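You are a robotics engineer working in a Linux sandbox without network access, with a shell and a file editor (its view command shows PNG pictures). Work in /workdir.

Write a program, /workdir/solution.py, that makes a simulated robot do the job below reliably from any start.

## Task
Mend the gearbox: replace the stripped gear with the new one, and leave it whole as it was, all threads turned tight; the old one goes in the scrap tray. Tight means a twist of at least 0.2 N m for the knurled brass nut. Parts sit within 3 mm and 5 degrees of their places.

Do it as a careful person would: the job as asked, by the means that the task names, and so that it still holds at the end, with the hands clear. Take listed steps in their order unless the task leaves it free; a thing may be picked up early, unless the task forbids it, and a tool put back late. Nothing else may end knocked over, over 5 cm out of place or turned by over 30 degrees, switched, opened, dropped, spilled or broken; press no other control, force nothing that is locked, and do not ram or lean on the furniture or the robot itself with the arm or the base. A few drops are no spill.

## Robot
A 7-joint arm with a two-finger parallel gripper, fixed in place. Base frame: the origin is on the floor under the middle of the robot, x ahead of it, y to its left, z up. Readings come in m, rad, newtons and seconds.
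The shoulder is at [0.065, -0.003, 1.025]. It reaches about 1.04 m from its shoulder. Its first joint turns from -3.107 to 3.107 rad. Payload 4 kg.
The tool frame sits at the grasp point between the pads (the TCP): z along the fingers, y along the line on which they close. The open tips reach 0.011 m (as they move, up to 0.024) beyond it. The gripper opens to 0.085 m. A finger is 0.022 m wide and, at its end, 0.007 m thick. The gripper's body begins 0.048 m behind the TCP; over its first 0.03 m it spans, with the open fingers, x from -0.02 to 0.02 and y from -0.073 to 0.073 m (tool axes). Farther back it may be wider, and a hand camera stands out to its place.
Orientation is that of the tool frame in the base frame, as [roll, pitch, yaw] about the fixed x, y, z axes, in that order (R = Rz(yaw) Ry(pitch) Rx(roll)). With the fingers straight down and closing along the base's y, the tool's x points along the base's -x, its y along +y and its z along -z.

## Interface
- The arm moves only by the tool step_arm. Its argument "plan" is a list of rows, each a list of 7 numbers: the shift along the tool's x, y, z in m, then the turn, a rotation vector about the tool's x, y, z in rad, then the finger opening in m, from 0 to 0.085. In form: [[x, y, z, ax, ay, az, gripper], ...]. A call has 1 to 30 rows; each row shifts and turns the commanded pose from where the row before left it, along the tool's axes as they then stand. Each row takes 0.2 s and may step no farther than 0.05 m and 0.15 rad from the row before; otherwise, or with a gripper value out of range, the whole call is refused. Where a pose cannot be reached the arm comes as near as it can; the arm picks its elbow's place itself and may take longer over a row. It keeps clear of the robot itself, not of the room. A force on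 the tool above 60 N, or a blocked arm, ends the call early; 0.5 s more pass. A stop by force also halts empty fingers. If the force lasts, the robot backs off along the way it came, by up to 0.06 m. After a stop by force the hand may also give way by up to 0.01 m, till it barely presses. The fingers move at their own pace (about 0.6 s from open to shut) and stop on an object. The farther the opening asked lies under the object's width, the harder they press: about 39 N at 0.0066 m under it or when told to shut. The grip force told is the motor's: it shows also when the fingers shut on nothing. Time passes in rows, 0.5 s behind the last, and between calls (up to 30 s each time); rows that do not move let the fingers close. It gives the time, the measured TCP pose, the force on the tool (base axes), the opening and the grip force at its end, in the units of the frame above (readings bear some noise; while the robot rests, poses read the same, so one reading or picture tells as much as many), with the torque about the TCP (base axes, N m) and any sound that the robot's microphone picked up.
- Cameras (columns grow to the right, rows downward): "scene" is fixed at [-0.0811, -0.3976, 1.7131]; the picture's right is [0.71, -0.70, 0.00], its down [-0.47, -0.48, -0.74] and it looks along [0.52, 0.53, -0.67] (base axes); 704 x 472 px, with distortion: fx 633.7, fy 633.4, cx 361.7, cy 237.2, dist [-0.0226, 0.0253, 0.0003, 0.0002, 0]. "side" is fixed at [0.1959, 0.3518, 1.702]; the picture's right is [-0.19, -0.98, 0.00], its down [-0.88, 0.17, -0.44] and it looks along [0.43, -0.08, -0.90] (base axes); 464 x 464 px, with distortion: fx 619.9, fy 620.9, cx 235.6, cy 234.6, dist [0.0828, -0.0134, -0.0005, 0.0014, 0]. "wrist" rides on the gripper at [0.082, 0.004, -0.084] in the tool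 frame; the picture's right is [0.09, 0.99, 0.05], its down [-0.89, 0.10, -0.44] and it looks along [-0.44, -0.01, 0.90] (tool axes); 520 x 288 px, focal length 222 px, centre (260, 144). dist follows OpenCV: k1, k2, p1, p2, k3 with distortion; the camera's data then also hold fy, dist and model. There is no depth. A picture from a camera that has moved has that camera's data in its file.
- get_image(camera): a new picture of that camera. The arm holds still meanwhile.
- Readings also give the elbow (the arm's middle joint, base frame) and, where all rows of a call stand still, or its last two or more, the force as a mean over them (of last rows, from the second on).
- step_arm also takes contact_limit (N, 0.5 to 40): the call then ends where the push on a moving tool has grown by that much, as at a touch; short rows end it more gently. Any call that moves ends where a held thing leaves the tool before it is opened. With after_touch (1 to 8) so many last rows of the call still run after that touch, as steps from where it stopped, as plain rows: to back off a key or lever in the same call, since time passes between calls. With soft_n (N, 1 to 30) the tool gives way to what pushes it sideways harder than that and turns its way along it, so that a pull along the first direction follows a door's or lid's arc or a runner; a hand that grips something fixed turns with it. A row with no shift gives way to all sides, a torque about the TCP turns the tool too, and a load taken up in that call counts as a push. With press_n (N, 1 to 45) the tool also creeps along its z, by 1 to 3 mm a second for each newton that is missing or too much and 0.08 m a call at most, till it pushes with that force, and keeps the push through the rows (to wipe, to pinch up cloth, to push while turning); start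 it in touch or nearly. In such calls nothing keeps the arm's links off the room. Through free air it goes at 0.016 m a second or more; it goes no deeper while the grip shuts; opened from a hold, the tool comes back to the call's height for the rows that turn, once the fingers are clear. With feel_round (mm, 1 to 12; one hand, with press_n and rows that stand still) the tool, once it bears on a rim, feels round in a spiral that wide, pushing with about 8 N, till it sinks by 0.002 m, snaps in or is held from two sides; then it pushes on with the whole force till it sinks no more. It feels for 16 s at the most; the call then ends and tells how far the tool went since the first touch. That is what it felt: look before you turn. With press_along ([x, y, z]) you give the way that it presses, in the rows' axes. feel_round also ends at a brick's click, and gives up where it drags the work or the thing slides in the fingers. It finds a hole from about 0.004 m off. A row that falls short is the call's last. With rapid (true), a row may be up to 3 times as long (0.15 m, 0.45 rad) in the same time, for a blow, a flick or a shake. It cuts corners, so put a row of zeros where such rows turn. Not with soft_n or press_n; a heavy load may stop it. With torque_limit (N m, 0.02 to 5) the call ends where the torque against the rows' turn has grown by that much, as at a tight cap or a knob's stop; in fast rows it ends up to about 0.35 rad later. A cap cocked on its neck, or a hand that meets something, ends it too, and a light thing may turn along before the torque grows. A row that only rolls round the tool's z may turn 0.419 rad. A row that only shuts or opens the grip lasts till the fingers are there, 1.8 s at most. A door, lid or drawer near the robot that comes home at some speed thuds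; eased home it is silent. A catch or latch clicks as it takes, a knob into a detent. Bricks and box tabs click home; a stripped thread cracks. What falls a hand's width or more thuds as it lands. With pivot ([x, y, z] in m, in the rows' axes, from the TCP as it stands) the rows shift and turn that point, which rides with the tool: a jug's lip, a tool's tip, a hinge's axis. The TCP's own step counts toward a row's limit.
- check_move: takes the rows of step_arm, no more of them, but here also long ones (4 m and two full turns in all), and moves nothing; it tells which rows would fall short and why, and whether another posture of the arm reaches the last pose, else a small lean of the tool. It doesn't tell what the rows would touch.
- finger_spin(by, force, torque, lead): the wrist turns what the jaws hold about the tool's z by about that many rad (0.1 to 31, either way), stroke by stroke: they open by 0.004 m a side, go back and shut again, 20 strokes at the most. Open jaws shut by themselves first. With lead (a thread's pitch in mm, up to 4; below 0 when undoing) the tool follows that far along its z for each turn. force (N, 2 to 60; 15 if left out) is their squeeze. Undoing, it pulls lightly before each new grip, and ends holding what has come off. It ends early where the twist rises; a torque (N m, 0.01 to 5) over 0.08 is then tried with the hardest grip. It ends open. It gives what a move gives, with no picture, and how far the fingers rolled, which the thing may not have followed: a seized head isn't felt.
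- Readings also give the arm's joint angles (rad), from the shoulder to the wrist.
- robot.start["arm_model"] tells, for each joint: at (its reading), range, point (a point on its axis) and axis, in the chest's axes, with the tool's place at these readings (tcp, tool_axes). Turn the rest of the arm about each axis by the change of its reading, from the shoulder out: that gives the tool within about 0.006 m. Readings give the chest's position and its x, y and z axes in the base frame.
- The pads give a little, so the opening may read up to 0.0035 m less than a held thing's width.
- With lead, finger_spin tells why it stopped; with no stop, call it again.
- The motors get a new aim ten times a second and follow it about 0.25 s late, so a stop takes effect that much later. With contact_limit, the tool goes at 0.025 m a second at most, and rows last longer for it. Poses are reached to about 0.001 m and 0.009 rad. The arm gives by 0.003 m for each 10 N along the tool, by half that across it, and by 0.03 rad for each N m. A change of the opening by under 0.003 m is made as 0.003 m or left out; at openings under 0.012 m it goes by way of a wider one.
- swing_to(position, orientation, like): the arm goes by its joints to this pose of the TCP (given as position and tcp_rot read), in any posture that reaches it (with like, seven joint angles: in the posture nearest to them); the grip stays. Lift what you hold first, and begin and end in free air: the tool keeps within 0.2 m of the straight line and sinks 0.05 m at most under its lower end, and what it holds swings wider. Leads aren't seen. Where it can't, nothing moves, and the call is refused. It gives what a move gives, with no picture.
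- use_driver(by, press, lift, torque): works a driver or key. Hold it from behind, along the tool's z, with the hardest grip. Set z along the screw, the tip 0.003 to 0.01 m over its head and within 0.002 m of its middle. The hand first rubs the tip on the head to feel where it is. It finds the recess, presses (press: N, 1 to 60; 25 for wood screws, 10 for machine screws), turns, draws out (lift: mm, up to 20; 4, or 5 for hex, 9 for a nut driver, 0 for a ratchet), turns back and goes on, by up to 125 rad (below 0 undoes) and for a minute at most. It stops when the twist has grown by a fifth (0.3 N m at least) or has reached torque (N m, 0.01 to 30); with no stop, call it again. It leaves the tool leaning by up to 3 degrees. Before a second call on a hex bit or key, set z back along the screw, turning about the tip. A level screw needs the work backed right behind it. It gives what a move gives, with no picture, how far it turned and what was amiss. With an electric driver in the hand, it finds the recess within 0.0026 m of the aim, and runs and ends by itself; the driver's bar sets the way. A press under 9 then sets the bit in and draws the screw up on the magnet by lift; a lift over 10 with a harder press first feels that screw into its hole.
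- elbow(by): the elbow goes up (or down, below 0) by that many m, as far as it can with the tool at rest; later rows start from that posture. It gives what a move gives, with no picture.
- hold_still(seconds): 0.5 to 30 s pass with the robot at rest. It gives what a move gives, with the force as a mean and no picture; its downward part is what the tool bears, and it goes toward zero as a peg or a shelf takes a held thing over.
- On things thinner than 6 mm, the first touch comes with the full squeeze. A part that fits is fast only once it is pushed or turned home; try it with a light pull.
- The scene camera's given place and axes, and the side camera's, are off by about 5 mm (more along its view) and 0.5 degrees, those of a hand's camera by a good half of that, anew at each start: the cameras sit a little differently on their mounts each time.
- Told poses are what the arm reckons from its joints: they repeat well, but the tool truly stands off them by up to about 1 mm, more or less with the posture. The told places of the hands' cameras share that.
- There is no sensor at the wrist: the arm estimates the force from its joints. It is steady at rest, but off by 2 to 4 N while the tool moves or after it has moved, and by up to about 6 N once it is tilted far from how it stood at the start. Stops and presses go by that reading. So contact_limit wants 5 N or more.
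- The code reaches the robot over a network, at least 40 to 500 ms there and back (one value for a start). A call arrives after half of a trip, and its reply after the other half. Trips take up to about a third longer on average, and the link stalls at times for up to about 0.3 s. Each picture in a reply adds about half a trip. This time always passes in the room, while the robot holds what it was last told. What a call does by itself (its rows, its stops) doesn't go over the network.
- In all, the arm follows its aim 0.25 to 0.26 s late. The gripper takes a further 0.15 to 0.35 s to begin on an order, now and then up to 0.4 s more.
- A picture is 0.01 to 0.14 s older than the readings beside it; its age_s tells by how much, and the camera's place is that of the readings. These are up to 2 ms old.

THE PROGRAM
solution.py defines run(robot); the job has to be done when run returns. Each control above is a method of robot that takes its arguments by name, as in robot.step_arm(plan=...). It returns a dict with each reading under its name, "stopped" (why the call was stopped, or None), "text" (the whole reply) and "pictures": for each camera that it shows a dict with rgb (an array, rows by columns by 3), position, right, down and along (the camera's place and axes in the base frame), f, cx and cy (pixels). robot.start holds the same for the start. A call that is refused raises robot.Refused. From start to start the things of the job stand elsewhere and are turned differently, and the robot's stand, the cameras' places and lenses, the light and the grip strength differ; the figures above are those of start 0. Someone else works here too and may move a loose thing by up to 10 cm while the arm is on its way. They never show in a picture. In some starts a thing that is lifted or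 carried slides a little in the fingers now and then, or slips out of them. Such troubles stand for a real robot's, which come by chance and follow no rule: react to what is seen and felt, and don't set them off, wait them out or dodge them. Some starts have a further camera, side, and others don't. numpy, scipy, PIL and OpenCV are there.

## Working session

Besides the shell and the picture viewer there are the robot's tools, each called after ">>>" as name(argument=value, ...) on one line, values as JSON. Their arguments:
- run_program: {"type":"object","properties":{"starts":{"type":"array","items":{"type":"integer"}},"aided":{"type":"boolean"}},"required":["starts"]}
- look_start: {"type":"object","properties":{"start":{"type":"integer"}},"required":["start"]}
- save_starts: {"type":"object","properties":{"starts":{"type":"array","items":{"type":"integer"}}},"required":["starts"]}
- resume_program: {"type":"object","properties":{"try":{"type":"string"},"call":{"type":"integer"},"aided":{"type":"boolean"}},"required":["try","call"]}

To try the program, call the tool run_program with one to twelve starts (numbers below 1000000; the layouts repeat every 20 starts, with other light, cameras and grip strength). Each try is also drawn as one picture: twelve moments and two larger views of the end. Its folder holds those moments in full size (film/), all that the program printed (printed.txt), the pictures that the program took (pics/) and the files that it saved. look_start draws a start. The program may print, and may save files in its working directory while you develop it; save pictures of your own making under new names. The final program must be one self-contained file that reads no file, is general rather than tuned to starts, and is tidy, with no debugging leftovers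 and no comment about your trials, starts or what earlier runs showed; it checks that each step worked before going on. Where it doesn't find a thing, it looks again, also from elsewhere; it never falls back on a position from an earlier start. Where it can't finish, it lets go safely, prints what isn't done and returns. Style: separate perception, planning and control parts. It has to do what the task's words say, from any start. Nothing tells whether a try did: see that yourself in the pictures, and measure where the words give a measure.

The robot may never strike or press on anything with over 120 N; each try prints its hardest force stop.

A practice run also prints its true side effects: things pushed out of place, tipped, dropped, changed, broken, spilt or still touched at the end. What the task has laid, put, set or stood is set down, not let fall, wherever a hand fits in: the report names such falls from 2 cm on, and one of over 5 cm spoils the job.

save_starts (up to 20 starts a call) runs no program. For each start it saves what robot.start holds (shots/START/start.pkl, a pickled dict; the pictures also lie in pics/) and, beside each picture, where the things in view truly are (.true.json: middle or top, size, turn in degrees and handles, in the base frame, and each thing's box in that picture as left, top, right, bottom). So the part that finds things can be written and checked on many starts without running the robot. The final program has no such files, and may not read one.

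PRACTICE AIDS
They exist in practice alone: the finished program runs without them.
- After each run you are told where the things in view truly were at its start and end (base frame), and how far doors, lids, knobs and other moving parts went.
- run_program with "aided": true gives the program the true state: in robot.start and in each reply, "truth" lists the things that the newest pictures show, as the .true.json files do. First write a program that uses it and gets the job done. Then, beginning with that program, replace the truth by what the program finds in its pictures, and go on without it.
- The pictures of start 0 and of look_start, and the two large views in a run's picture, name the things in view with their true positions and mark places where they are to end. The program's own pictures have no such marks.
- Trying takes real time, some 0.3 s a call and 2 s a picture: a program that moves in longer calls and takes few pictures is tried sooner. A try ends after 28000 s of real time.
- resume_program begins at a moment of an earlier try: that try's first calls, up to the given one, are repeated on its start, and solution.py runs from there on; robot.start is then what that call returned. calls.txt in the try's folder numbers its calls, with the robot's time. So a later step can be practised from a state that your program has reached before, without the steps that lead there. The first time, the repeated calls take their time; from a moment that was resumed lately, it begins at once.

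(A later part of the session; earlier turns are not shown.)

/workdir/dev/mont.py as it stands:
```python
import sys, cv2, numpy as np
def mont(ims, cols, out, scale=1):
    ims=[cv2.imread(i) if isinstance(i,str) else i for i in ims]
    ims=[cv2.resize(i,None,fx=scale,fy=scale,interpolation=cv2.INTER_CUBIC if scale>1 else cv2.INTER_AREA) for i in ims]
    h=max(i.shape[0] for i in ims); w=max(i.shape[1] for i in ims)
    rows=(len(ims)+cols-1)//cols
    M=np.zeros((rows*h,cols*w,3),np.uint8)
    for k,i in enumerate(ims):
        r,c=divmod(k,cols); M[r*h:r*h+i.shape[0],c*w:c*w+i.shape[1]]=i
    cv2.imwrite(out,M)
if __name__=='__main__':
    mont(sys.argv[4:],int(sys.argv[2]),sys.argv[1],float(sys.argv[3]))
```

>>> run_program(starts=[4,5,6,7,8,9,20,27,28,29], aided=true)

```text
start 4: the program ran to its end; ended at 602 s after 146 calls; force stops 0; side effects: none; picture: runs/012_start4/film.png
truly, at the start (base frame, m): output gear middle [0.648, 0.286, 0.776], turned -87.0 degrees; new gear middle [0.565, 0.056, 0.746], turned 67.0 degrees; bearing bridge middle [0.646, 0.334, 0.791], turned -87.0 degrees; knurled brass nut middle [0.646, 0.327, 0.803], turned 18.0 degrees; stripped gear middle [0.646, 0.327, 0.776], turned -87.0 degrees; scrap tray top [0.66, 0.162, 0.74], turned 168.0 degrees; knurled nut middle [0.51, -0.068, 0.743], turned -120.0 degrees; red lamp middle [0.632, -0.096, 0.749], turned -80.0 degrees; square pillar middle [0.729, -0.082, 0.803], turned -124.0 degrees; crossbar middle [0.534, -0.307, 0.746], turned -93.0 degrees; pillar stand middle [0.729, -0.082, 0.746], turned -124.0 degrees; scrap tray middle [0.66, 0.162, 0.747], turned 168.0 degrees; gate foot middle [0.702, -0.257, 0.754], turned -107.0 degrees
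truly, at the end (base frame, m): output gear middle [0.648, 0.286, 0.776], turned -89.0 degrees; new gear middle [0.646, 0.327, 0.776], turned 65.0 degrees; bearing bridge middle [0.646, 0.335, 0.791], turned -87.0 degrees; knurled brass nut middle [0.646, 0.327, 0.803], turned -130.0 degrees; stripped gear middle [0.66, 0.163, 0.75], turned -87.0 degrees; scrap tray top [0.66, 0.162, 0.74], turned 168.0 degrees; leaflet middle [0.879, 0.371, 0.874], turned -86.0 degrees; scrap tray middle [0.66, 0.162, 0.747], turned 168.0 degrees; square pillar middle [0.729, -0.082, 0.803], turned -124.0 degrees
tip 0.02429999999999999
new left 7; new left -0; 
bridge left 1; 
nut left 0; 
the twist at the wrist rose to the torque asked for
nut foot 0.796 bridge top 0.796 nut yaw -130.0
real 426 cpu 1

start 5: the program ran to its end; ended at 534 s after 145 calls; force stops 0; side effects: none; picture: runs/012_start5/film.png
truly, at the start (base frame, m): output gear middle [0.685, 0.081, 0.777], turned -93.0 degrees; new gear middle [0.568, 0.038, 0.746], turned 123.0 degrees; bearing bridge middle [0.688, 0.129, 0.792], turned -93.0 degrees; knurled brass nut middle [0.688, 0.122, 0.804], turned -93.0 degrees; stripped gear middle [0.688, 0.122, 0.777], turned -93.0 degrees; scrap tray top [0.749, -0.04, 0.74], turned 39.0 degrees; knurled nut middle [0.517, -0.229, 0.743], turned -108.0 degrees; red lamp middle [0.58, -0.24, 0.747], turned -110.0 degrees; scrap tray middle [0.749, -0.04, 0.747], turned 39.0 degrees; square pillar middle [0.768, -0.249, 0.803], turned -37.0 degrees; pillar stand middle [0.768, -0.249, 0.746], turned -37.0 degrees; crossbar middle [0.529, -0.422, 0.746], turned -79.0 degrees
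truly, at the end (base frame, m): output gear middle [0.685, 0.08, 0.777], turned -94.0 degrees; new gear middle [0.687, 0.122, 0.777], turned 118.0 degrees; bearing bridge middle [0.688, 0.129, 0.792], turned -93.0 degrees; knurled brass nut middle [0.688, 0.122, 0.804], turned -89.0 degrees; stripped gear middle [0.749, -0.039, 0.75], turned -99.0 degrees; scrap tray top [0.749, -0.04, 0.74], turned 39.0 degrees; scrap tray middle [0.749, -0.04, 0.747], turned 39.0 degrees; leaflet middle [0.977, 0.092, 0.862], turned -89.0 degrees; square pillar middle [0.768, -0.249, 0.803], turned -37.0 degrees
tip 0.023799999999999932
new left 8; new left -1; 
bridge left -0; 
nut left -1; 
the twist at the wrist rose to the torque asked for
nut foot 0.797 bridge top 0.797 nut yaw -89.0
real 370 cpu 1

start 6: the program ran to its end; ended at 323 s after 78 calls; force stops 0; side effects: none; picture: runs/012_start6/film.png
truly, at the start (base frame, m): output gear middle [0.675, 0.163, 0.778], turned -90.0 degrees; new gear middle [0.793, 0.134, 0.746], turned 161.0 degrees; bearing bridge middle [0.675, 0.213, 0.794], turned -90.0 degrees; knurled brass nut middle [0.675, 0.205, 0.806], turned -178.0 degrees; stripped gear middle [0.675, 0.205, 0.778], turned -90.0 degrees; scrap tray top [0.704, 0.0, 0.74], turned -59.0 degrees; knurled nut middle [0.571, -0.135, 0.743], turned -75.0 degrees; red lamp middle [0.639, -0.12, 0.749], turned -40.0 degrees; scrap tray middle [0.704, 0.0, 0.746], turned -59.0 degrees
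truly, at the end (base frame, m): output gear middle [0.675, 0.163, 0.778], turned -90.0 degrees; new gear middle [0.793, 0.134, 0.746], turned 161.0 degrees; bearing bridge middle [0.585, 0.213, 0.741], turned -90.0 degrees; knurled brass nut middle [0.645, 0.344, 0.743], turned 10.0 degrees; stripped gear middle [0.703, 0.0, 0.75], turned -90.0 degrees; scrap tray top [0.704, 0.0, 0.74], turned -59.0 degrees; scrap tray middle [0.704, 0.0, 0.746], turned -59.0 degrees; leaflet middle [0.993, 0.19, 0.873], turned -84.0 degrees; red lamp middle [0.639, -0.12, 0.749], turned -40.0 degrees; square pillar middle [0.797, -0.163, 0.803], turned -54.0 degrees; pillar stand middle [0.797, -0.163, 0.746], turned -54.0 degrees; knurled nut middle [0.571, -0.135, 0.743], turned -75.0 degrees; lap clock middle [0.838, -0.315, 0.761], turned -65.0 degrees; clock stand middle [0.838, -0.315, 0.743], turned -65.0 degrees
tip 0.02510000000000001
QUIT reach
real 207 cpu 0

start 7: the program crashed; ended at 12824 s after 12811 calls; force stops 0; side effects: gd worn was dropped, not set down; picture: runs/012_start7/film.png
truly, at the start (base frame, m): output gear middle [0.545, 0.275, 0.787], turned -86.0 degrees; new gear middle [0.464, 0.086, 0.756], turned 159.0 degrees; bearing bridge middle [0.542, 0.325, 0.803], turned -86.0 degrees; knurled brass nut middle [0.542, 0.317, 0.815], turned -86.0 degrees; stripped gear middle [0.542, 0.317, 0.787], turned -86.0 degrees; scrap tray top [0.58, 0.096, 0.75], turned -46.0 degrees
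truly, at the end (base frame, m): 
Y]['centre'],zt+0.039,'old')
    ~~~^^^^^^^^^^^^^^^^^^^^^^^^^^^^^^^^^^^^^^
  File "solution.py", line 144, in put
    pick(n,tag)
    ~~~~^^^^^^^
  File "solution.py", line 136, in pick
    if rel(n,'lift') is None: pick(n,tag)
                              ~~~~^^^^^^^
  File "solution.py", line 136, in pick
    if rel(n,'lift') is None: pick(n,tag)
                              ~~~~^^^^^^^
  File "solution.py", line 136, in pick
    if rel(n,'lift') is None: pick(n,tag)
                              ~~~~^^^^^^^
  [Previous line repeated 978 more times]
  File "solution.py", line 119, in pick
    a.height(max(HI,a.aim[2]),lean=np.zeros(3)); pic('scene','scene')
                                                 ~~~^^^^^^^^^^^^^^^^^
  File "solution.py", line 70, in pic
    robot.tag=tag; upd(robot.get_image(camera=cam))
                       ~~~~~~~~~~~~~~~^^^^^^^^^^^^
  File "solution.py", line 190, in call
    try: o=getattr(s.r,name)(**kw)
           ~~~~~~~~~~~~~~~~~^^^^^^
           ~~~~~~~~~~~~^^
                                                                                                                                 ~~~~~~~~~~^^^^^^^^^^^^^^^
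    im = _open_core(fp, filename, prefix, formats)
    im = factory(fp, filename)
    self._open()
    ~~~~~~~~~~^^
    self.png: PngStream | None = PngStream(self.fp)
                                 ~~~~~~~~~^^^^^^^^^
    super().__init__(fp)
    ~~~~~~~~~~~~~~~~^^^^
RecursionError: maximum recursion depth exceeded

start 8: the program ran to its end; ended at 547 s after 142 calls; force stops 0; side effects: none; picture: runs/012_start8/film.png
truly, at the start (base frame, m): output gear middle [0.673, 0.167, 0.788], turned -92.0 degrees; new gear middle [0.602, -0.045, 0.757], turned 176.0 degrees; bearing bridge middle [0.675, 0.217, 0.803], turned -92.0 degrees; knurled brass nut middle [0.674, 0.209, 0.815], turned -92.0 degrees; stripped gear middle [0.674, 0.209, 0.788], turned -92.0 degrees; scrap tray top [0.7, 0.008, 0.751], turned -93.0 degrees
truly, at the end (base frame, m): output gear middle [0.673, 0.167, 0.788], turned -92.0 degrees; new gear middle [0.674, 0.209, 0.788], turned 176.0 degrees; bearing bridge middle [0.674, 0.216, 0.803], turned -92.0 degrees; knurled brass nut middle [0.674, 0.209, 0.815], turned -96.0 degrees; stripped gear middle [0.701, 0.008, 0.761], turned -92.0 degrees; scrap tray top [0.7, 0.008, 0.751], turned -93.0 degrees; scrap tray middle [0.7, 0.008, 0.758], turned -93.0 degrees; leaflet middle [1.001, 0.07, 0.883], turned -86.0 degrees; square pillar middle [0.766, -0.129, 0.814], turned -137.0 degrees; red lamp middle [0.623, -0.135, 0.759], turned -46.0 degrees; pillar stand middle [0.766, -0.129, 0.757], turned -137.0 degrees; knurled nut middle [0.53, -0.131, 0.754], turned -85.0 degrees
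tip 0.02300000000000002
new left 0; 
bridge left 1; 
nut left -1; 
the twist at the wrist rose to the torque asked for
nut foot 0.808 bridge top 0.808 nut yaw -96.0
real 347 cpu 1

start 9: the program crashed; ended at 10554 s after 12825 calls; force stops 0; side effects: none; picture: runs/012_start9/film.png
truly, at the start (base frame, m): output gear middle [0.581, 0.136, 0.784], turned -95.0 degrees; new gear middle [0.516, 0.103, 0.752], turned 109.0 degrees; bearing bridge middle [0.586, 0.186, 0.8], turned -95.0 degrees; knurled brass nut middle [0.585, 0.179, 0.813], turned -94.0 degrees; stripped gear middle [0.585, 0.179, 0.784], turned -95.0 degrees; scrap tray top [0.712, -0.067, 0.746], turned -106.0 degrees; red lamp middle [0.514, -0.158, 0.753], turned -141.0 degrees; square pillar middle [0.644, -0.158, 0.809], turned -120.0 degrees; scrap tray middle [0.712, -0.067, 0.753], turned -106.0 degrees; pillar stand middle [0.644, -0.158, 0.752], turned -120.0 degrees; knurled nut middle [0.466, -0.233, 0.749], turned -70.0 degrees
truly, at the end (base frame, m): output gear middle [0.581, 0.136, 0.784], turned -95.0 degrees; new gear middle [0.516, 0.103, 0.752], turned 109.0 degrees; bearing bridge middle [0.595, 0.356, 0.747], turned -95.0 degrees; knurled brass nut middle [0.585, 0.039, 0.749], turned 93.0 degrees; stripped gear middle [0.712, -0.066, 0.756], turned -95.0 degrees; scrap tray top [0.712, -0.067, 0.746], turned -106.0 degrees; scrap tray middle [0.712, -0.067, 0.753], turned -106.0 degrees
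.01),HI,Y),Y); a.grip(0.085); pic('newin')
    ~~~~^^^^^^^^^^^^^^^^^^^^^^
  File "solution.py", line 148, in seat
    pick(n,tag)
    ~~~~^^^^^^^
  File "solution.py", line 136, in pick
    if rel(n,'lift') is None: pick(n,tag)
                              ~~~~^^^^^^^
  File "solution.py", line 136, in pick
    if rel(n,'lift') is None: pick(n,tag)
                              ~~~~^^^^^^^
  File "solution.py", line 136, in pick
    if rel(n,'lift') is None: pick(n,tag)
                              ~~~~^^^^^^^
  [Previous line repeated 978 more times]
  File "solution.py", line 119, in pick
    a.height(max(HI,a.aim[2]),lean=np.zeros(3)); pic('scene','scene')
                                                 ~~~^^^^^^^^^^^^^^^^^
  File "solution.py", line 70, in pic
    robot.tag=tag; upd(robot.get_image(camera=cam))
                       ~~~~~~~~~~~~~~~^^^^^^^^^^^^
  File "solution.py", line 190, in call
    try: o=getattr(s.r,name)(**kw)
           ~~~~~~~~~~~~~~~~~^^^^^^
           ~~~~~~~~~~~~^^
                                                                                                                                 ~~~~~~~~~~^^^^^^^^^^^^^^^
    im = _open_core(fp, filename, prefix, formats)
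    im = factory(fp, filename)
    self._open()
    ~~~~~~~~~~^^
    self.png: PngStream | None = PngStream(self.fp)
                                 ~~~~~~~~~^^^^^^^^^
    super().__init__(fp)
    ~~~~~~~~~~~~~~~~^^^^
RecursionError: maximum recursion depth exceeded

start 20: the program ran to its end; ended at 514 s after 142 calls; force stops 0; side effects: none; picture: runs/012_start20/film.png
truly, at the start (base frame, m): output gear middle [0.556, 0.26, 0.78], turned -88.0 degrees; new gear middle [0.478, 0.107, 0.748], turned 82.0 degrees; bearing bridge middle [0.554, 0.311, 0.796], turned -88.0 degrees; knurled brass nut middle [0.554, 0.303, 0.81], turned 148.0 degrees; stripped gear middle [0.554, 0.303, 0.78], turned -88.0 degrees; scrap tray top [0.445, 0.222, 0.742], turned 143.0 degrees; scrap tray middle [0.445, 0.222, 0.749], turned 143.0 degrees
truly, at the end (base frame, m): output gear middle [0.556, 0.26, 0.78], turned -90.0 degrees; new gear middle [0.554, 0.303, 0.78], turned 77.0 degrees; bearing bridge middle [0.554, 0.311, 0.796], turned -88.0 degrees; knurled brass nut middle [0.554, 0.303, 0.808], turned -97.0 degrees; stripped gear middle [0.446, 0.223, 0.752], turned -88.0 degrees; scrap tray top [0.445, 0.222, 0.742], turned 143.0 degrees; scrap tray middle [0.445, 0.222, 0.749], turned 143.0 degrees; leaflet middle [0.83, 0.311, 0.872], turned -103.0 degrees; red lamp middle [0.545, -0.027, 0.751], turned -45.0 degrees; square pillar middle [0.655, -0.036, 0.805], turned -129.0 degrees; pillar stand middle [0.655, -0.036, 0.748], turned -129.0 degrees; knurled nut middle [0.509, -0.088, 0.746], turned -36.0 degrees
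tip 0.023800000000000043
new left 0; 
bridge left 0; 
nut left 0; 
the twist at the wrist rose to the torque asked for
nut foot 0.801 bridge top 0.801 nut yaw -97.0
real 349 cpu 1

start 27: the program ran to its end; ended at 609 s after 142 calls; force stops 0; side effects: none; picture: runs/012_start27/film.png
truly, at the start (base frame, m): output gear middle [0.545, 0.275, 0.787], turned -86.0 degrees; new gear middle [0.464, 0.086, 0.756], turned 159.0 degrees; bearing bridge middle [0.542, 0.325, 0.803], turned -86.0 degrees; knurled brass nut middle [0.542, 0.317, 0.815], turned -86.0 degrees; stripped gear middle [0.542, 0.317, 0.787], turned -86.0 degrees; scrap tray top [0.58, 0.096, 0.75], turned -46.0 degrees; scrap tray middle [0.58, 0.096, 0.756], turned -46.0 degrees
truly, at the end (base frame, m): output gear middle [0.546, 0.275, 0.787], turned -88.0 degrees; new gear middle [0.542, 0.317, 0.787], turned 156.0 degrees; bearing bridge middle [0.542, 0.324, 0.803], turned -86.0 degrees; knurled brass nut middle [0.542, 0.317, 0.815], turned 155.0 degrees; stripped gear middle [0.581, 0.096, 0.76], turned -86.0 degrees; scrap tray top [0.58, 0.096, 0.75], turned -46.0 degrees; scrap tray middle [0.58, 0.096, 0.756], turned -46.0 degrees; leaflet middle [0.871, 0.299, 0.88], turned -88.0 degrees; square pillar middle [0.645, -0.026, 0.813], turned -71.0 degrees; red lamp middle [0.531, -0.038, 0.758], turned -78.0 degrees; pillar stand middle [0.645, -0.026, 0.756], turned -71.0 degrees
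tip 0.024500000000000077
DROPPED knurled brass nut down [0.542 0.456 0.753] 0 call 33
new left 8; new left -0; 
bridge left -0; 
nut left -0; 
the twist at the wrist rose to the torque asked for
nut foot 0.808 bridge top 0.808 nut yaw 155.0
real 413 cpu 1

start 28: the program ran to its end; ended at 549 s after 142 calls; force stops 0; side effects: none; picture: runs/012_start28/film.png
truly, at the start (base frame, m): output gear middle [0.673, 0.167, 0.788], turned -92.0 degrees; new gear middle [0.602, -0.045, 0.757], turned 176.0 degrees; bearing bridge middle [0.675, 0.216, 0.803], turned -92.0 degrees; knurled brass nut middle [0.675, 0.209, 0.815], turned -92.0 degrees; stripped gear middle [0.675, 0.209, 0.788], turned -92.0 degrees; scrap tray top [0.7, 0.008, 0.751], turned -93.0 degrees; scrap tray middle [0.7, 0.008, 0.758], turned -93.0 degrees; knurled nut middle [0.53, -0.131, 0.754], turned -85.0 degrees
truly, at the end (base frame, m): output gear middle [0.673, 0.167, 0.788], turned -92.0 degrees; new gear middle [0.675, 0.209, 0.788], turned 176.0 degrees; bearing bridge middle [0.675, 0.217, 0.803], turned -92.0 degrees; knurled brass nut middle [0.675, 0.209, 0.815], turned -98.0 degrees; stripped gear middle [0.699, 0.008, 0.761], turned -92.0 degrees; scrap tray top [0.7, 0.008, 0.751], turned -93.0 degrees; scrap tray middle [0.7, 0.008, 0.758], turned -93.0 degrees; leaflet middle [1.001, 0.07, 0.883], turned -86.0 degrees; square pillar middle [0.766, -0.13, 0.814], turned -137.0 degrees; red lamp middle [0.623, -0.135, 0.759], turned -46.0 degrees; pillar stand middle [0.766, -0.13, 0.757], turned -137.0 degrees; knurled nut middle [0.53, -0.131, 0.754], turned -85.0 degrees
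tip 0.024500000000000077
new left 0; 
bridge left 1; 
nut left -1; 
the twist at the wrist rose to the torque asked for
nut foot 0.808 bridge top 0.808 nut yaw -98.0
real 345 cpu 1

start 29: the program crashed; ended at 13592 s after 12834 calls; force stops 0; side effects: none; picture: runs/012_start29/film.png
truly, at the start (base frame, m): output gear middle [0.581, 0.136, 0.784], turned -95.0 degrees; new gear middle [0.516, 0.103, 0.752], turned 109.0 degrees; bearing bridge middle [0.586, 0.186, 0.8], turned -95.0 degrees; knurled brass nut middle [0.585, 0.179, 0.813], turned -94.0 degrees; stripped gear middle [0.585, 0.179, 0.784], turned -95.0 degrees; scrap tray top [0.712, -0.067, 0.746], turned -106.0 degrees; red lamp middle [0.514, -0.158, 0.753], turned -141.0 degrees
truly, at the end (base frame, m): output gear middle [0.581, 0.136, 0.784], turned -95.0 degrees; new gear middle [0.516, 0.103, 0.752], turned 109.0 degrees; bearing bridge middle [0.604, 0.013, 0.747], turned -115.0 degrees; knurled brass nut middle [0.584, 0.039, 0.749], turned 86.0 degrees; stripped gear middle [0.712, -0.067, 0.756], turned -95.0 degrees; scrap tray top [0.712, -0.067, 0.746], turned -106.0 degrees; scrap tray middle [0.712, -0.067, 0.753], turned -106.0 degrees; red lamp middle [0.514, -0.158, 0.753], turned -141.0 degrees; square pillar middle [0.644, -0.158, 0.809], turned -120.0 degrees; pillar stand middle [0.644, -0.158, 0.752], turned -120.0 degrees; knurled nut middle [0.466, -0.233, 0.749], turned -70.0 degrees; leaflet middle [0.925, 0.045, 0.876], turned -98.0 degrees
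.01),HI,Y),Y); a.grip(0.085); pic('newin')
    ~~~~^^^^^^^^^^^^^^^^^^^^^^
  File "solution.py", line 148, in seat
    pick(n,tag)
    ~~~~^^^^^^^
  File "solution.py", line 136, in pick
    if rel(n,'lift') is None: pick(n,tag)
                              ~~~~^^^^^^^
  File "solution.py", line 136, in pick
    if rel(n,'lift') is None: pick(n,tag)
                              ~~~~^^^^^^^
  File "solution.py", line 136, in pick
    if rel(n,'lift') is None: pick(n,tag)
                              ~~~~^^^^^^^
  [Previous line repeated 978 more times]
  File "solution.py", line 119, in pick
    a.height(max(HI,a.aim[2]),lean=np.zeros(3)); pic('scene','scene')
                                                 ~~~^^^^^^^^^^^^^^^^^
  File "solution.py", line 70, in pic
    robot.tag=tag; upd(robot.get_image(camera=cam))
                       ~~~~~~~~~~~~~~~^^^^^^^^^^^^
  File "solution.py", line 190, in call
    try: o=getattr(s.r,name)(**kw)
           ~~~~~~~~~~~~~~~~~^^^^^^
           ~~~~~~~~~~~~^^
                                                                                                                                 ~~~~~~~~~~^^^^^^^^^^^^^^^
    im = _open_core(fp, filename, prefix, formats)
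    im = factory(fp, filename)
    self._open()
    ~~~~~~~~~~^^
    self.png: PngStream | None = PngStream(self.fp)
                                 ~~~~~~~~~^^^^^^^^^
    super().__init__(fp)
    ~~~~~~~~~~~~~~~~^^^^
RecursionError: maximum recursion depth exceeded
```

```bash
cd /workdir; sed -i 's/^            try: o=getattr(s.r,name)(\*\*kw)/            if s.k>700: raise SystemExit("call cap")\n&/' dev/debug.py
for r in 7 9 29; do d=runs/012_start$r; rm -rf $d/pics; python3 - <<E
import glob,os,re
for f in glob.glob('$d/p*.pkl'):
    if int(re.match(r'p(\d+)',os.path.basename(f)).group(1))>50: os.remove(f)
E
done
head -4 runs/012_start7/printed.txt; grep -n "" runs/012_start7/log.txt | sed -n 62,90p | cut -d: -f2- | cut -c1-230; echo; head -4 runs/012_start9/printed.txt;  sed -n 78,92p runs/012_start9/log.txt | cut -c1-230; head -4 runs/012_start29/printed.txt; sed -n 28,36p runs/012_start27/log.txt | cut -c1-260
```

```text
tip 0.02410000000000001
DROPPED knurled brass nut down [0.542 0.458 0.85 ] 0 call 34
DROPPED bearing bridge lift [0.542 0.325 0.803] 0 call 42
DROPPED bearing bridge carry [0.542 0.325 0.803] 0 call 44
  # REL carry [224.1 -22.5  80.8] 0 0.0189
57 312.5  height<pick  [0.5793, 0.0957, 0.8698] [3.14, -0.002, 1.639] F [0.1, 1.2, -0.7] M -0.05 w 0.0189 35.5  
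58 PIC 22 scene scene 
59 314.9  pick<put  [0.5564, 0.2752, 0.8699] [3.141, 0.004, 1.637] F [1.1, 0.0, -1.5] M 0.03 w 0.0851 0.0  
60 PIC 23 farold wrist 
61 316.2  pick<put  [0.5549, 0.2848, 0.8467] [-3.141, 0.002, 1.639] F [0.6, -0.8, 0.7] M 0.0 w 0.0851 0.0  
62 PIC 24 nearold wrist 
63 317.8  pick<put  [0.5415, 0.3156, 0.8362] [-3.139, 0.004, 1.639] F [1.4, -2.1, -0.4] M -0.02 w 0.0453 0.0  
64 PIC 25 overold wrist 
65 320.0  height<pick {'contact_limit': 8} [0.5414, 0.3166, 0.8112] [-3.139, 0.002, 1.639] F [0.6, -1.6, 0.5] M 0.1 w 0.0453 0.0  
66 321.4  grip<pick  [0.5417, 0.3164, 0.8116] [-3.141, 0.0, 1.639] F [1.4, -2.2, 0.0] M 0.12 w 0.0103 0.2  
67 PIC 26 gripold wrist 
  # REL grip [ 0.6  0.4 24.6] 0 0.0103
68 323.8  height<pick  [0.5414, 0.3163, 0.8701] [-3.141, 0.0, 1.639] F [0.1, 0.0, -1.0] M -0.05 w 0.0103 0.2  
69 PIC 27 heldold wrist 
  # REL lift [ 0.7  0.7 83.1] 0 0.0103
70 325.2  height<pick  [0.5413, 0.3164, 0.8695] [-3.139, 0.0, 1.639] F [-0.1, 0.3, -1.2] M -0.04 w 0.0103 0.0  
71 PIC 28 scene scene 
72 327.3  pick<pick  [0.5553, 0.2757, 0.87] [-3.139, 0.002, 1.64] F [-1.3, 0.0, -0.8] M 0.15 w 0.0851 0.1  
73 PIC 29 farold wrist 
74 328.6  pick<pick  [0.5557, 0.2847, 0.8468] [-3.141, 0.004, 1.64] F [0.2, -1.3, 0.0] M 0.07 w 0.0851 0.0  
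75 PIC 30 nearold wrist 
76 330.2  pick<pick  [0.5417, 0.3166, 0.8364] [-3.141, 0.004, 1.64] F [0.0, -0.5, -1.8] M 0.15 w 0.0453 0.1  
77 PIC 31 overold wrist 
78 332.4  height<pick {'contact_limit': 8} [0.5411, 0.3167, 0.8116] [-3.139, 0.002, 1.64] F [1.5, 0.3, 0.1] M 0.05 w 0.0453 0.2  
79 333.8  grip<pick  [0.5418, 0.3165, 0.8118] [-3.141, 0.002, 1.64] F [2.9, 0.3, -0.6] M 0.0 w 0.0103 0.9  
80 PIC 32 gripold wrist 
  # REL grip [ 0.5  0.2 24.8] 0 0.0103
81 336.2  height<pick  [0.5415, 0.3165, 0.8702] [-3.141, 0.002, 1.64] F [-0.1, 0.1, -2.3] M -0.05 w 0.0099 0.0  

tip 0.023400000000000087
DROPPED new gear grip [0.516 0.103 0.752] 0 call 81
DROPPED new gear lift [0.516 0.103 0.752] 0 call 83
DROPPED new gear grip [0.516 0.103 0.752] 0 call 94
70 PIC 26 leftold wrist 
71 258.2  height<pick  [0.7119, -0.0675, 0.8669] [-3.141, -0.002, 1.484] F [-0.2, -0.9, 0.7] M 0.12 w 0.0451 0.0  
72 PIC 27 scene scene 
73 260.3  pick<seat  [0.5143, 0.0636, 0.8676] [3.138, -0.002, 1.484] F [0.0, -0.8, -0.5] M -0.1 w 0.0853 0.1  
74 PIC 28 farnew wrist 
75 261.5  pick<seat  [0.515, 0.0668, 0.8117] [-3.14, -0.002, 1.483] F [-0.1, 0.7, -0.4] M 0.11 w 0.0853 0.1  
76 PIC 29 nearnew wrist 
77 262.6  pick<seat  [0.5156, 0.1027, 0.8021] [-3.14, 0.0, 1.483] F [0.0, -0.8, -1.0] M 0.21 w 0.0451 0.1  
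78 PIC 30 overnew wrist new[0.516, 0.103, 0.752]y109t0
79 264.2  height<pick {'contact_limit': 8} [0.5162, 0.1025, 0.7947] [3.138, 0.0, 1.483] F [-0.9, -0.9, 0.6] M -0.04 w 0.0451 0.0  stopped in row 1: TOUCH
80 265.6  grip<pick  [0.5156, 0.1031, 0.7936] [3.138, 0.0, 1.483] F [0.8, -1.2, -1.4] M 0.11 w 0.01 0.0  
81 PIC 31 gripnew wrist new[0.516, 0.103, 0.752]y109t0
  # REL grip [-0.1  0.3 41.6] 0 0.01
82 267.9  height<pick  [0.5154, 0.1032, 0.8663] [3.138, 0.0, 1.483] F [-1.4, 0.4, -0.6] M 0.07 w 0.01 0.1  
83 PIC 32 heldnew wrist 
tip 0.023400000000000087
DROPPED bearing bridge lift [0.586 0.186 0.8  ] 0 call 44
DROPPED bearing bridge carry [0.586 0.186 0.8  ] 0 call 46
MOVED bearing bridge [0.585 0.186 0.8  ] [0.586 0.186 0.863] -95.0 -95.0 1 call 54
28 PIC 10 heldnut wrist knurled[0.542, 0.316, 0.849]y-88t0
29 267.4  put<job  [0.5424, 0.4565, 0.8701] [3.138, 0.002, 1.639] F [1.3, -1.1, -1.0] M 0.08 w 0.0248 46.7  
30 PIC 11 heldnut wrist knurled[0.542, 0.456, 0.849]y-88t0
  # REL carry [-0.4 -0.5 21.1] 0 0.0248
31 269.3  height<put  [0.5423, 0.457, 0.7873] [3.138, -0.002, 1.64] F [1.2, 0.8, 1.0] M -0.02 w 0.0236 0.0  
32 270.1  height<put {'contact_limit': 6} [0.5422, 0.4568, 0.7858] [3.14, 0.0, 1.64] F [0.8, 0.4, 0.3] M 0.01 w 0.0148 0.1  stopped in row 1: the held thing left the tool; the commanded pose is now the measured one
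33 PIC 12 downnut wrist knurled[0.542, 0.456, 0.753]y-100t0
  # REL down [-0.8 -0.3 32.8] 0 0.0148
34 272.6  job  [0.5417, 0.3165, 0.8701] [3.136, -0.001, 1.642] F [0.4, 0.1, 0.4] M -0.15 w 0.0852 0.0  
```

```bash
cd /workdir && sed -n 28,56p runs/012_start7/log.txt | cut -c1-230; echo;  sed -n 40,46p runs/012_start29/log.txt | cut -c1-260;  sed -n 52,57p runs/012_start29/log.txt | cut -c1-260; cat > dev/data.py <<'E'
import pickle,glob,cv2,os,numpy as np
def load(f):
    o=pickle.load(open(f,'rb'))
    for c,p in o['pictures'].items():
        if p.get('rgb') is None: p['rgb']=cv2.imdecode(p['png'],1)
        o['pic']=p; o['cam']=c
    o['T']={t['name']:t for t in o.get('truth') or [] if 'centre' in t}; o['file']=f
    o['label']=os.path.dirname(f).split('/')[-1].replace('_start',':')+' '+os.path.basename(f)[1:-4]
    return o
def files(pattern,runs='0*'):
    return sorted(glob.glob(f'/workdir/runs/{runs}/p[0-9][0-9][0-9]_{pattern}.pkl'))
E
cat > dev/show.py <<'E'
import sys,glob,pickle,cv2,os
sys.path.insert(0,'/workdir/dev')
from mont import mont
from data import load
cols,scale=int(sys.argv[1]),float(sys.argv[2])
crop=os.environ.get('CROP'); gam=float(os.environ.get('GAMMA',1))
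ims=[]
for spec in sys.argv[3:]:
    run,n=spec.split(':')
    for f in sorted(glob.glob(f'/workdir/runs/{run}/p*_{n}.pkl')+glob.glob(f'/workdir/runs/{run}/p{n}_*.pkl')):
        o=load(f); im=o['pic']['rgb'][...,::-1].copy()
        if crop:
            x0,y0,x1,y1=map(int,crop.split(',')); im=im[y0:y1,x0:x1]
        im=(255*(im/255.)**gam).astype('uint8')
        im=cv2.resize(im,None,fx=scale,fy=scale,interpolation=cv2.INTER_CUBIC if scale>=1 else cv2.INTER_AREA)
        cv2.putText(im,o['label'],(4,16),0,0.5,(0,255,255),1); ims.append(im)
mont(ims,cols,'/workdir/view/a.png')
E
python3 dev/show.py 4 0.9 '01[12]*:007' 012_start9:031 012_start7:012 012_start7:016
```

```text
28 273.8 swing_to job  [0.5421, 0.3171, 0.8703] [3.14, -0.001, 1.644] F [-0.1, -1.1, -2.6] M 0.01 w 0.0248 47.0  
29 PIC 10 heldnut wrist knurled[0.542, 0.318, 0.85]y-86t0
30 275.9  put<job  [0.5421, 0.4567, 0.8702] [3.141, 0.004, 1.641] F [3.4, -0.8, -1.5] M 0.02 w 0.0248 46.2  
31 PIC 11 heldnut wrist knurled[0.542, 0.458, 0.85]y-86t0
  # REL carry [ 1.4 -0.  20.2] 0 0.0248
32 277.8  height<put  [0.5423, 0.457, 0.7863] [-3.14, 0.004, 1.643] F [1.0, -0.8, 0.2] M 0.06 w 0.0 37.9  stopped in row 3: the held thing left the tool; the commanded pose is now the measured one
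33 281.0  height<put {'contact_limit': 6} [0.5426, 0.457, 0.7698] [-3.14, 0.004, 1.643] F [0.3, 0.3, 1.4] M 0.05 w 0.0152 0.0  stopped in row 12: TOUCH
34 PIC 12 downnut wrist 
  # REL down [  0.7  -0.7 -80.2] 0 0.0152
35 283.3  job  [0.5415, 0.3171, 0.8696] [-3.14, 0.005, 1.637] F [0.6, 1.1, -1.5] M 0.11 w 0.0851 0.0  
36 PIC 13 stud wrist 
37 285.1  height<job  [0.5415, 0.317, 0.8424] [-3.14, 0.004, 1.639] F [1.0, -0.7, -0.9] M 0.08 w 0.0453 0.1  
38 286.7  height<job {'contact_limit': 8} [0.5413, 0.3171, 0.8223] [-3.14, 0.004, 1.639] F [0.4, -0.2, 1.7] M 0.06 w 0.0453 0.0  
39 288.3  grip<job  [0.5413, 0.3171, 0.8224] [-3.14, 0.004, 1.639] F [0.3, -0.2, 1.5] M 0.02 w 0.0212 47.2  
40 PIC 14 gripbridge wrist 
41 291.6  height<job  [0.5421, 0.3172, 0.8695] [-3.14, 0.004, 1.639] F [1.5, 0.3, -3.0] M 0.04 w 0.0212 46.7  
42 PIC 15 heldbridge wrist 
  # REL lift [ 8.1  0.5 66.5] 0 0.0212
43 293.6  put<job  [0.4619, 0.237, 0.87] [-3.14, 0.002, 1.637] F [0.8, 0.7, -1.7] M -0.07 w 0.0212 46.5  
44 PIC 16 heldbridge wrist 
  # REL carry [82.6 85.9 66.7] 0 0.0212
45 295.9  job  [0.556, 0.2727, 0.8697] [-3.138, 0.003, 1.639] F [-1.1, -1.6, -0.6] M 0.05 w 0.0849 0.1  
46 PIC 17 oldgear wrist 
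47 297.9  job  [0.5419, 0.3167, 0.8698] [-3.138, 0.0, 1.639] F [1.4, 0.4, -0.6] M 0.04 w 0.0352 0.0  
48 301.0  height<job {'contact_limit': 8} [0.5416, 0.3166, 0.8119] [-3.138, 0.002, 1.639] F [0.7, 1.0, -0.5] M 0.07 w 0.0352 0.0  
49 302.6  grip<job  [0.5419, 0.3166, 0.8122] [-3.14, 0.0, 1.639] F [2.4, 0.9, -0.3] M 0.1 w 0.0191 36.4  
50 PIC 18 gripold wrist 
51 306.4  height<job  [0.5423, 0.3171, 0.8741] [-3.138, 0.0, 1.639] F [0.1, 0.1, -2.7] M -0.02 w 0.0191 35.7  
52 PIC 19 heldold wrist 

38 PIC 14 stud wrist 
39 229.0  height<job  [0.5846, 0.1795, 0.8403] [-3.14, -0.002, 1.485] F [0.3, -1.2, 0.7] M 0.19 w 0.0449 0.1  
40 230.6  height<job {'contact_limit': 8} [0.5846, 0.1791, 0.8203] [-3.14, -0.002, 1.485] F [0.0, -0.7, 2.0] M 0.08 w 0.0449 0.1  
41 232.0  grip<job  [0.5846, 0.1791, 0.8206] [-3.14, -0.002, 1.485] F [0.0, -0.7, 2.3] M 0.09 w 0.0211 38.2  
42 PIC 15 gripbridge wrist bearing[0.585, 0.186, 0.8]y-95t0 stripped[0.585, 0.179, 0.784]y-95t0
43 234.0  height<job  [0.5849, 0.1787, 0.8403] [3.142, -0.002, 1.485] F [-0.2, -0.8, 0.2] M 0.07 w 0.0097 0.1  stopped in row 5: the held thing left the tool; the commanded pose is now the measured one
44 PIC 16 heldbridge wrist bearing[0.586, 0.186, 0.8]y-95t0 stripped[0.585, 0.179, 0.784]y-95t0
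48 PIC 18 oldgear wrist 
49 240.9  job  [0.585, 0.1789, 0.868] [-3.14, 0.0, 1.487] F [0.6, -1.9, 0.7] M 0.08 w 0.0348 0.1  
50 244.0  height<job {'contact_limit': 8} [0.5849, 0.1789, 0.8094] [-3.14, -0.002, 1.487] F [0.6, -0.5, 0.8] M -0.02 w 0.0348 0.1  
51 245.4  grip<job  [0.5847, 0.1788, 0.8096] [-3.14, -0.002, 1.487] F [0.5, -0.6, 1.0] M -0.02 w 0.0211 38.5  
52 PIC 19 gripold wrist bearing[0.585, 0.186, 0.8]y-95t1 stripped[0.585, 0.179, 0.784]y-95t0
53 249.2  height<job  [0.5849, 0.1793, 0.872] [-3.14, -0.002, 1.487] F [-0.1, -0.3, -1.1] M -0.02 w 0.0211 39.0  
```

View /workdir/view/a.png

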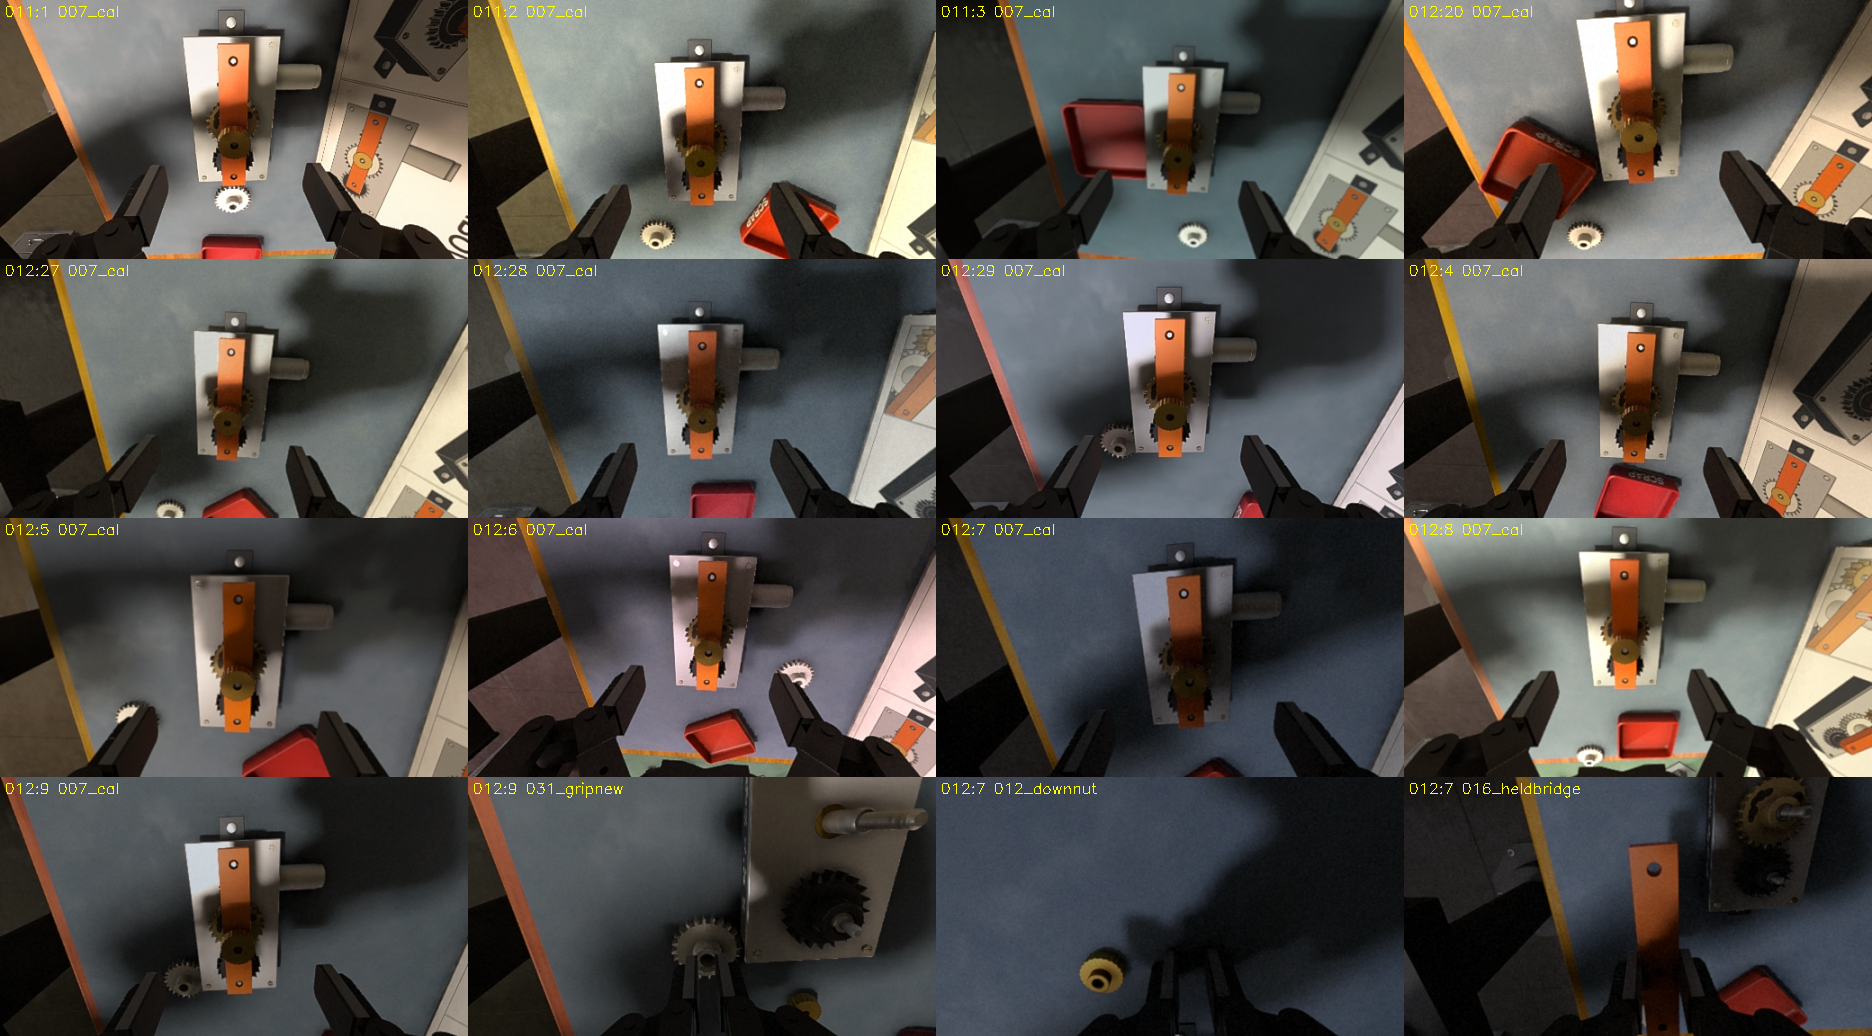

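```bash
cd /workdir
for d in runs/01[12]*; do echo -n "${d##*_} "; grep REL $d/log.txt | head -21 | awk '{ $1="";$2=""; print}' | sed 's/\[ */[/' | python3 -c "
import sys,re
print(' | '.join((lambda m: m[0][0]+' %.0f,%.0f'%(float(m[1]),float(m[3]))+('' if int(m[4])<2 else ' t'+m[4]))(re.sub(r'[\[\]]',' ',l).split()) for l in sys.stdin))"; done; CROP=170,120,350,270 GAMMA=0.6 python3 dev/show.py 5 2.1 011_start[13]:heldnut 012_start7:heldnut 012_start7:012 011_start[13]:heldnew  012_start[45]:heldnew 012_start[45]:downnut 012_start[48]:leftnut
```

```text
start1 c 1,22 | d -0,23 | l 7,18 | c 7,18 | d 7,19 | l -1,25 | c -1,25 | d -1,25 | g 1,26 | l 1,25 | c 1,25 | i 1,26 | g 8,20 | l 8,21 | c 8,21 | i 8,22 | g -0,18 | l -0,18 | c -0,18 | i 0,19
start2 c -1,22 | d -0,23 | l 8,22 | c 8,21 | d 8,20 | l 0,25 | c 1,26 | d 0,25 | g 0,26 | l 0,25 | c 2,25 | i 0,26 | g 8,20 | l 8,21 | c 8,20 | i 8,22 | g -1,19 | l -0,19 | c -1,18 | i -1,18
start3 c 0,20 | d 0,21 | l 7,20 | c 7,19 | d 7,19 | l -1,25 | c -0,25 | d -1,25 | g -0,25 | l 0,25 | c 0,25 | i 0,25
start20 c -0,21 | d 1,21 | l 8,20 | c 8,18 | d 8,20 | l 0,25 | c 1,25 | d 2,25 | g 1,25 | l 1,25 | c 1,24 | i 0,25 | g 8,20 | l 8,20 | c 8,20 | i 8,21 | g 0,18 | l -0,18 | c 0,18 | i -0,18
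start27 c -0,21 | d -1,33 | l 8,19 | c 8,19 | d 8,19 | l 0,24 | c 2,25 | d 0,25 | g -0,24 | l -0,24 | c 0,24 | i -0,24 | g 8,21 | l 8,22 | c 7,22 | i 7,22 | g -0,18 | l -1,19 | c 0,19 | i -0,19
start28 c -0,21 | d -1,21 | l 8,20 | c 8,20 | d 8,19 | l -0,25 | c -0,24 | d -1,24 | g -0,25 | l -1,26 | c -1,25 | i -1,25 | g 8,22 | l 8,22 | c 7,22 | i 8,22 | g 0,19 | l 0,19 | c 0,19 | i 1,19
start29 c 0,19 | d 0,19 | l 7,40 | c -163,67 | l -0,88 | c 234,83 | g -1,25 | l -0,25 | c -0,24 | d -1,25 | g -0,42 | l -1,115 | g -0,43 | l -1,114 | g -1,42 | l -1,115 | g -0,42 | l -1,115 | g -0,42 | l -1,115 | g -1,42
start4 c -1,20 | d -1,21 | l 8,20 | c 7,19 | d 8,19 | l 1,24 | c 1,24 | d 1,24 | g 0,25 | l -0,25 | c 0,25 | i -0,25 | g 8,20 | l 8,20 | c 7,21 | i 8,21 | g -0,19 | l -1,19 | c -0,18 | i -0,19
start5 c 0,19 | d 0,19 | l 7,20 | c 8,20 | d 7,21 | l 0,24 | c 1,24 | d 0,23 | g 0,25 | l 0,25 | c -0,26 | i -0,25 | g 7,21 | l 7,21 | c 8,21 | i 7,21 | g 0,18 | l -0,19 | c -0,18 | i -0,18
start6 c -1,22 | d -1,22 | l 9,19 | c 8,19 | d 8,19 | l 1,25 | c 0,24 | d 1,24
start7 c 1,20 | d 1,-80 | l 8,66 | c 83,67 | l -0,87 | c 224,81 | g 1,25 | l 1,83 | g 0,25 | l 1,83 | g 1,25 | l 0,83 | g -0,25 | l 1,84 | g 0,26 | l -0,84 | g 0,26 | l -0,84 | g 0,26 | l -0,84 | g -0,26
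start8 c 2,21 | d 1,21 | l 8,21 | c 8,20 | d 8,21 | l -0,24 | c -0,24 | d -0,23 | g -0,25 | l -0,26 | c 0,25 | i -0,25 | g 7,20 | l 7,21 | c 7,21 | i 7,21 | g 0,18 | l -0,19 | c -0,18 | i -0,18
start9 c 0,20 | d 0,21 | l 8,20 | c 8,19 | d 8,19 | l 0,24 | c 1,25 | d 1,25 | g -0,42 | l -0,114 | g -1,42 | l -0,114 | g -1,42 | l -0,114 | g -0,42 | l -1,115 | g -0,42 | l -1,115 | g -1,42 | l -1,115 | g -1,42
```

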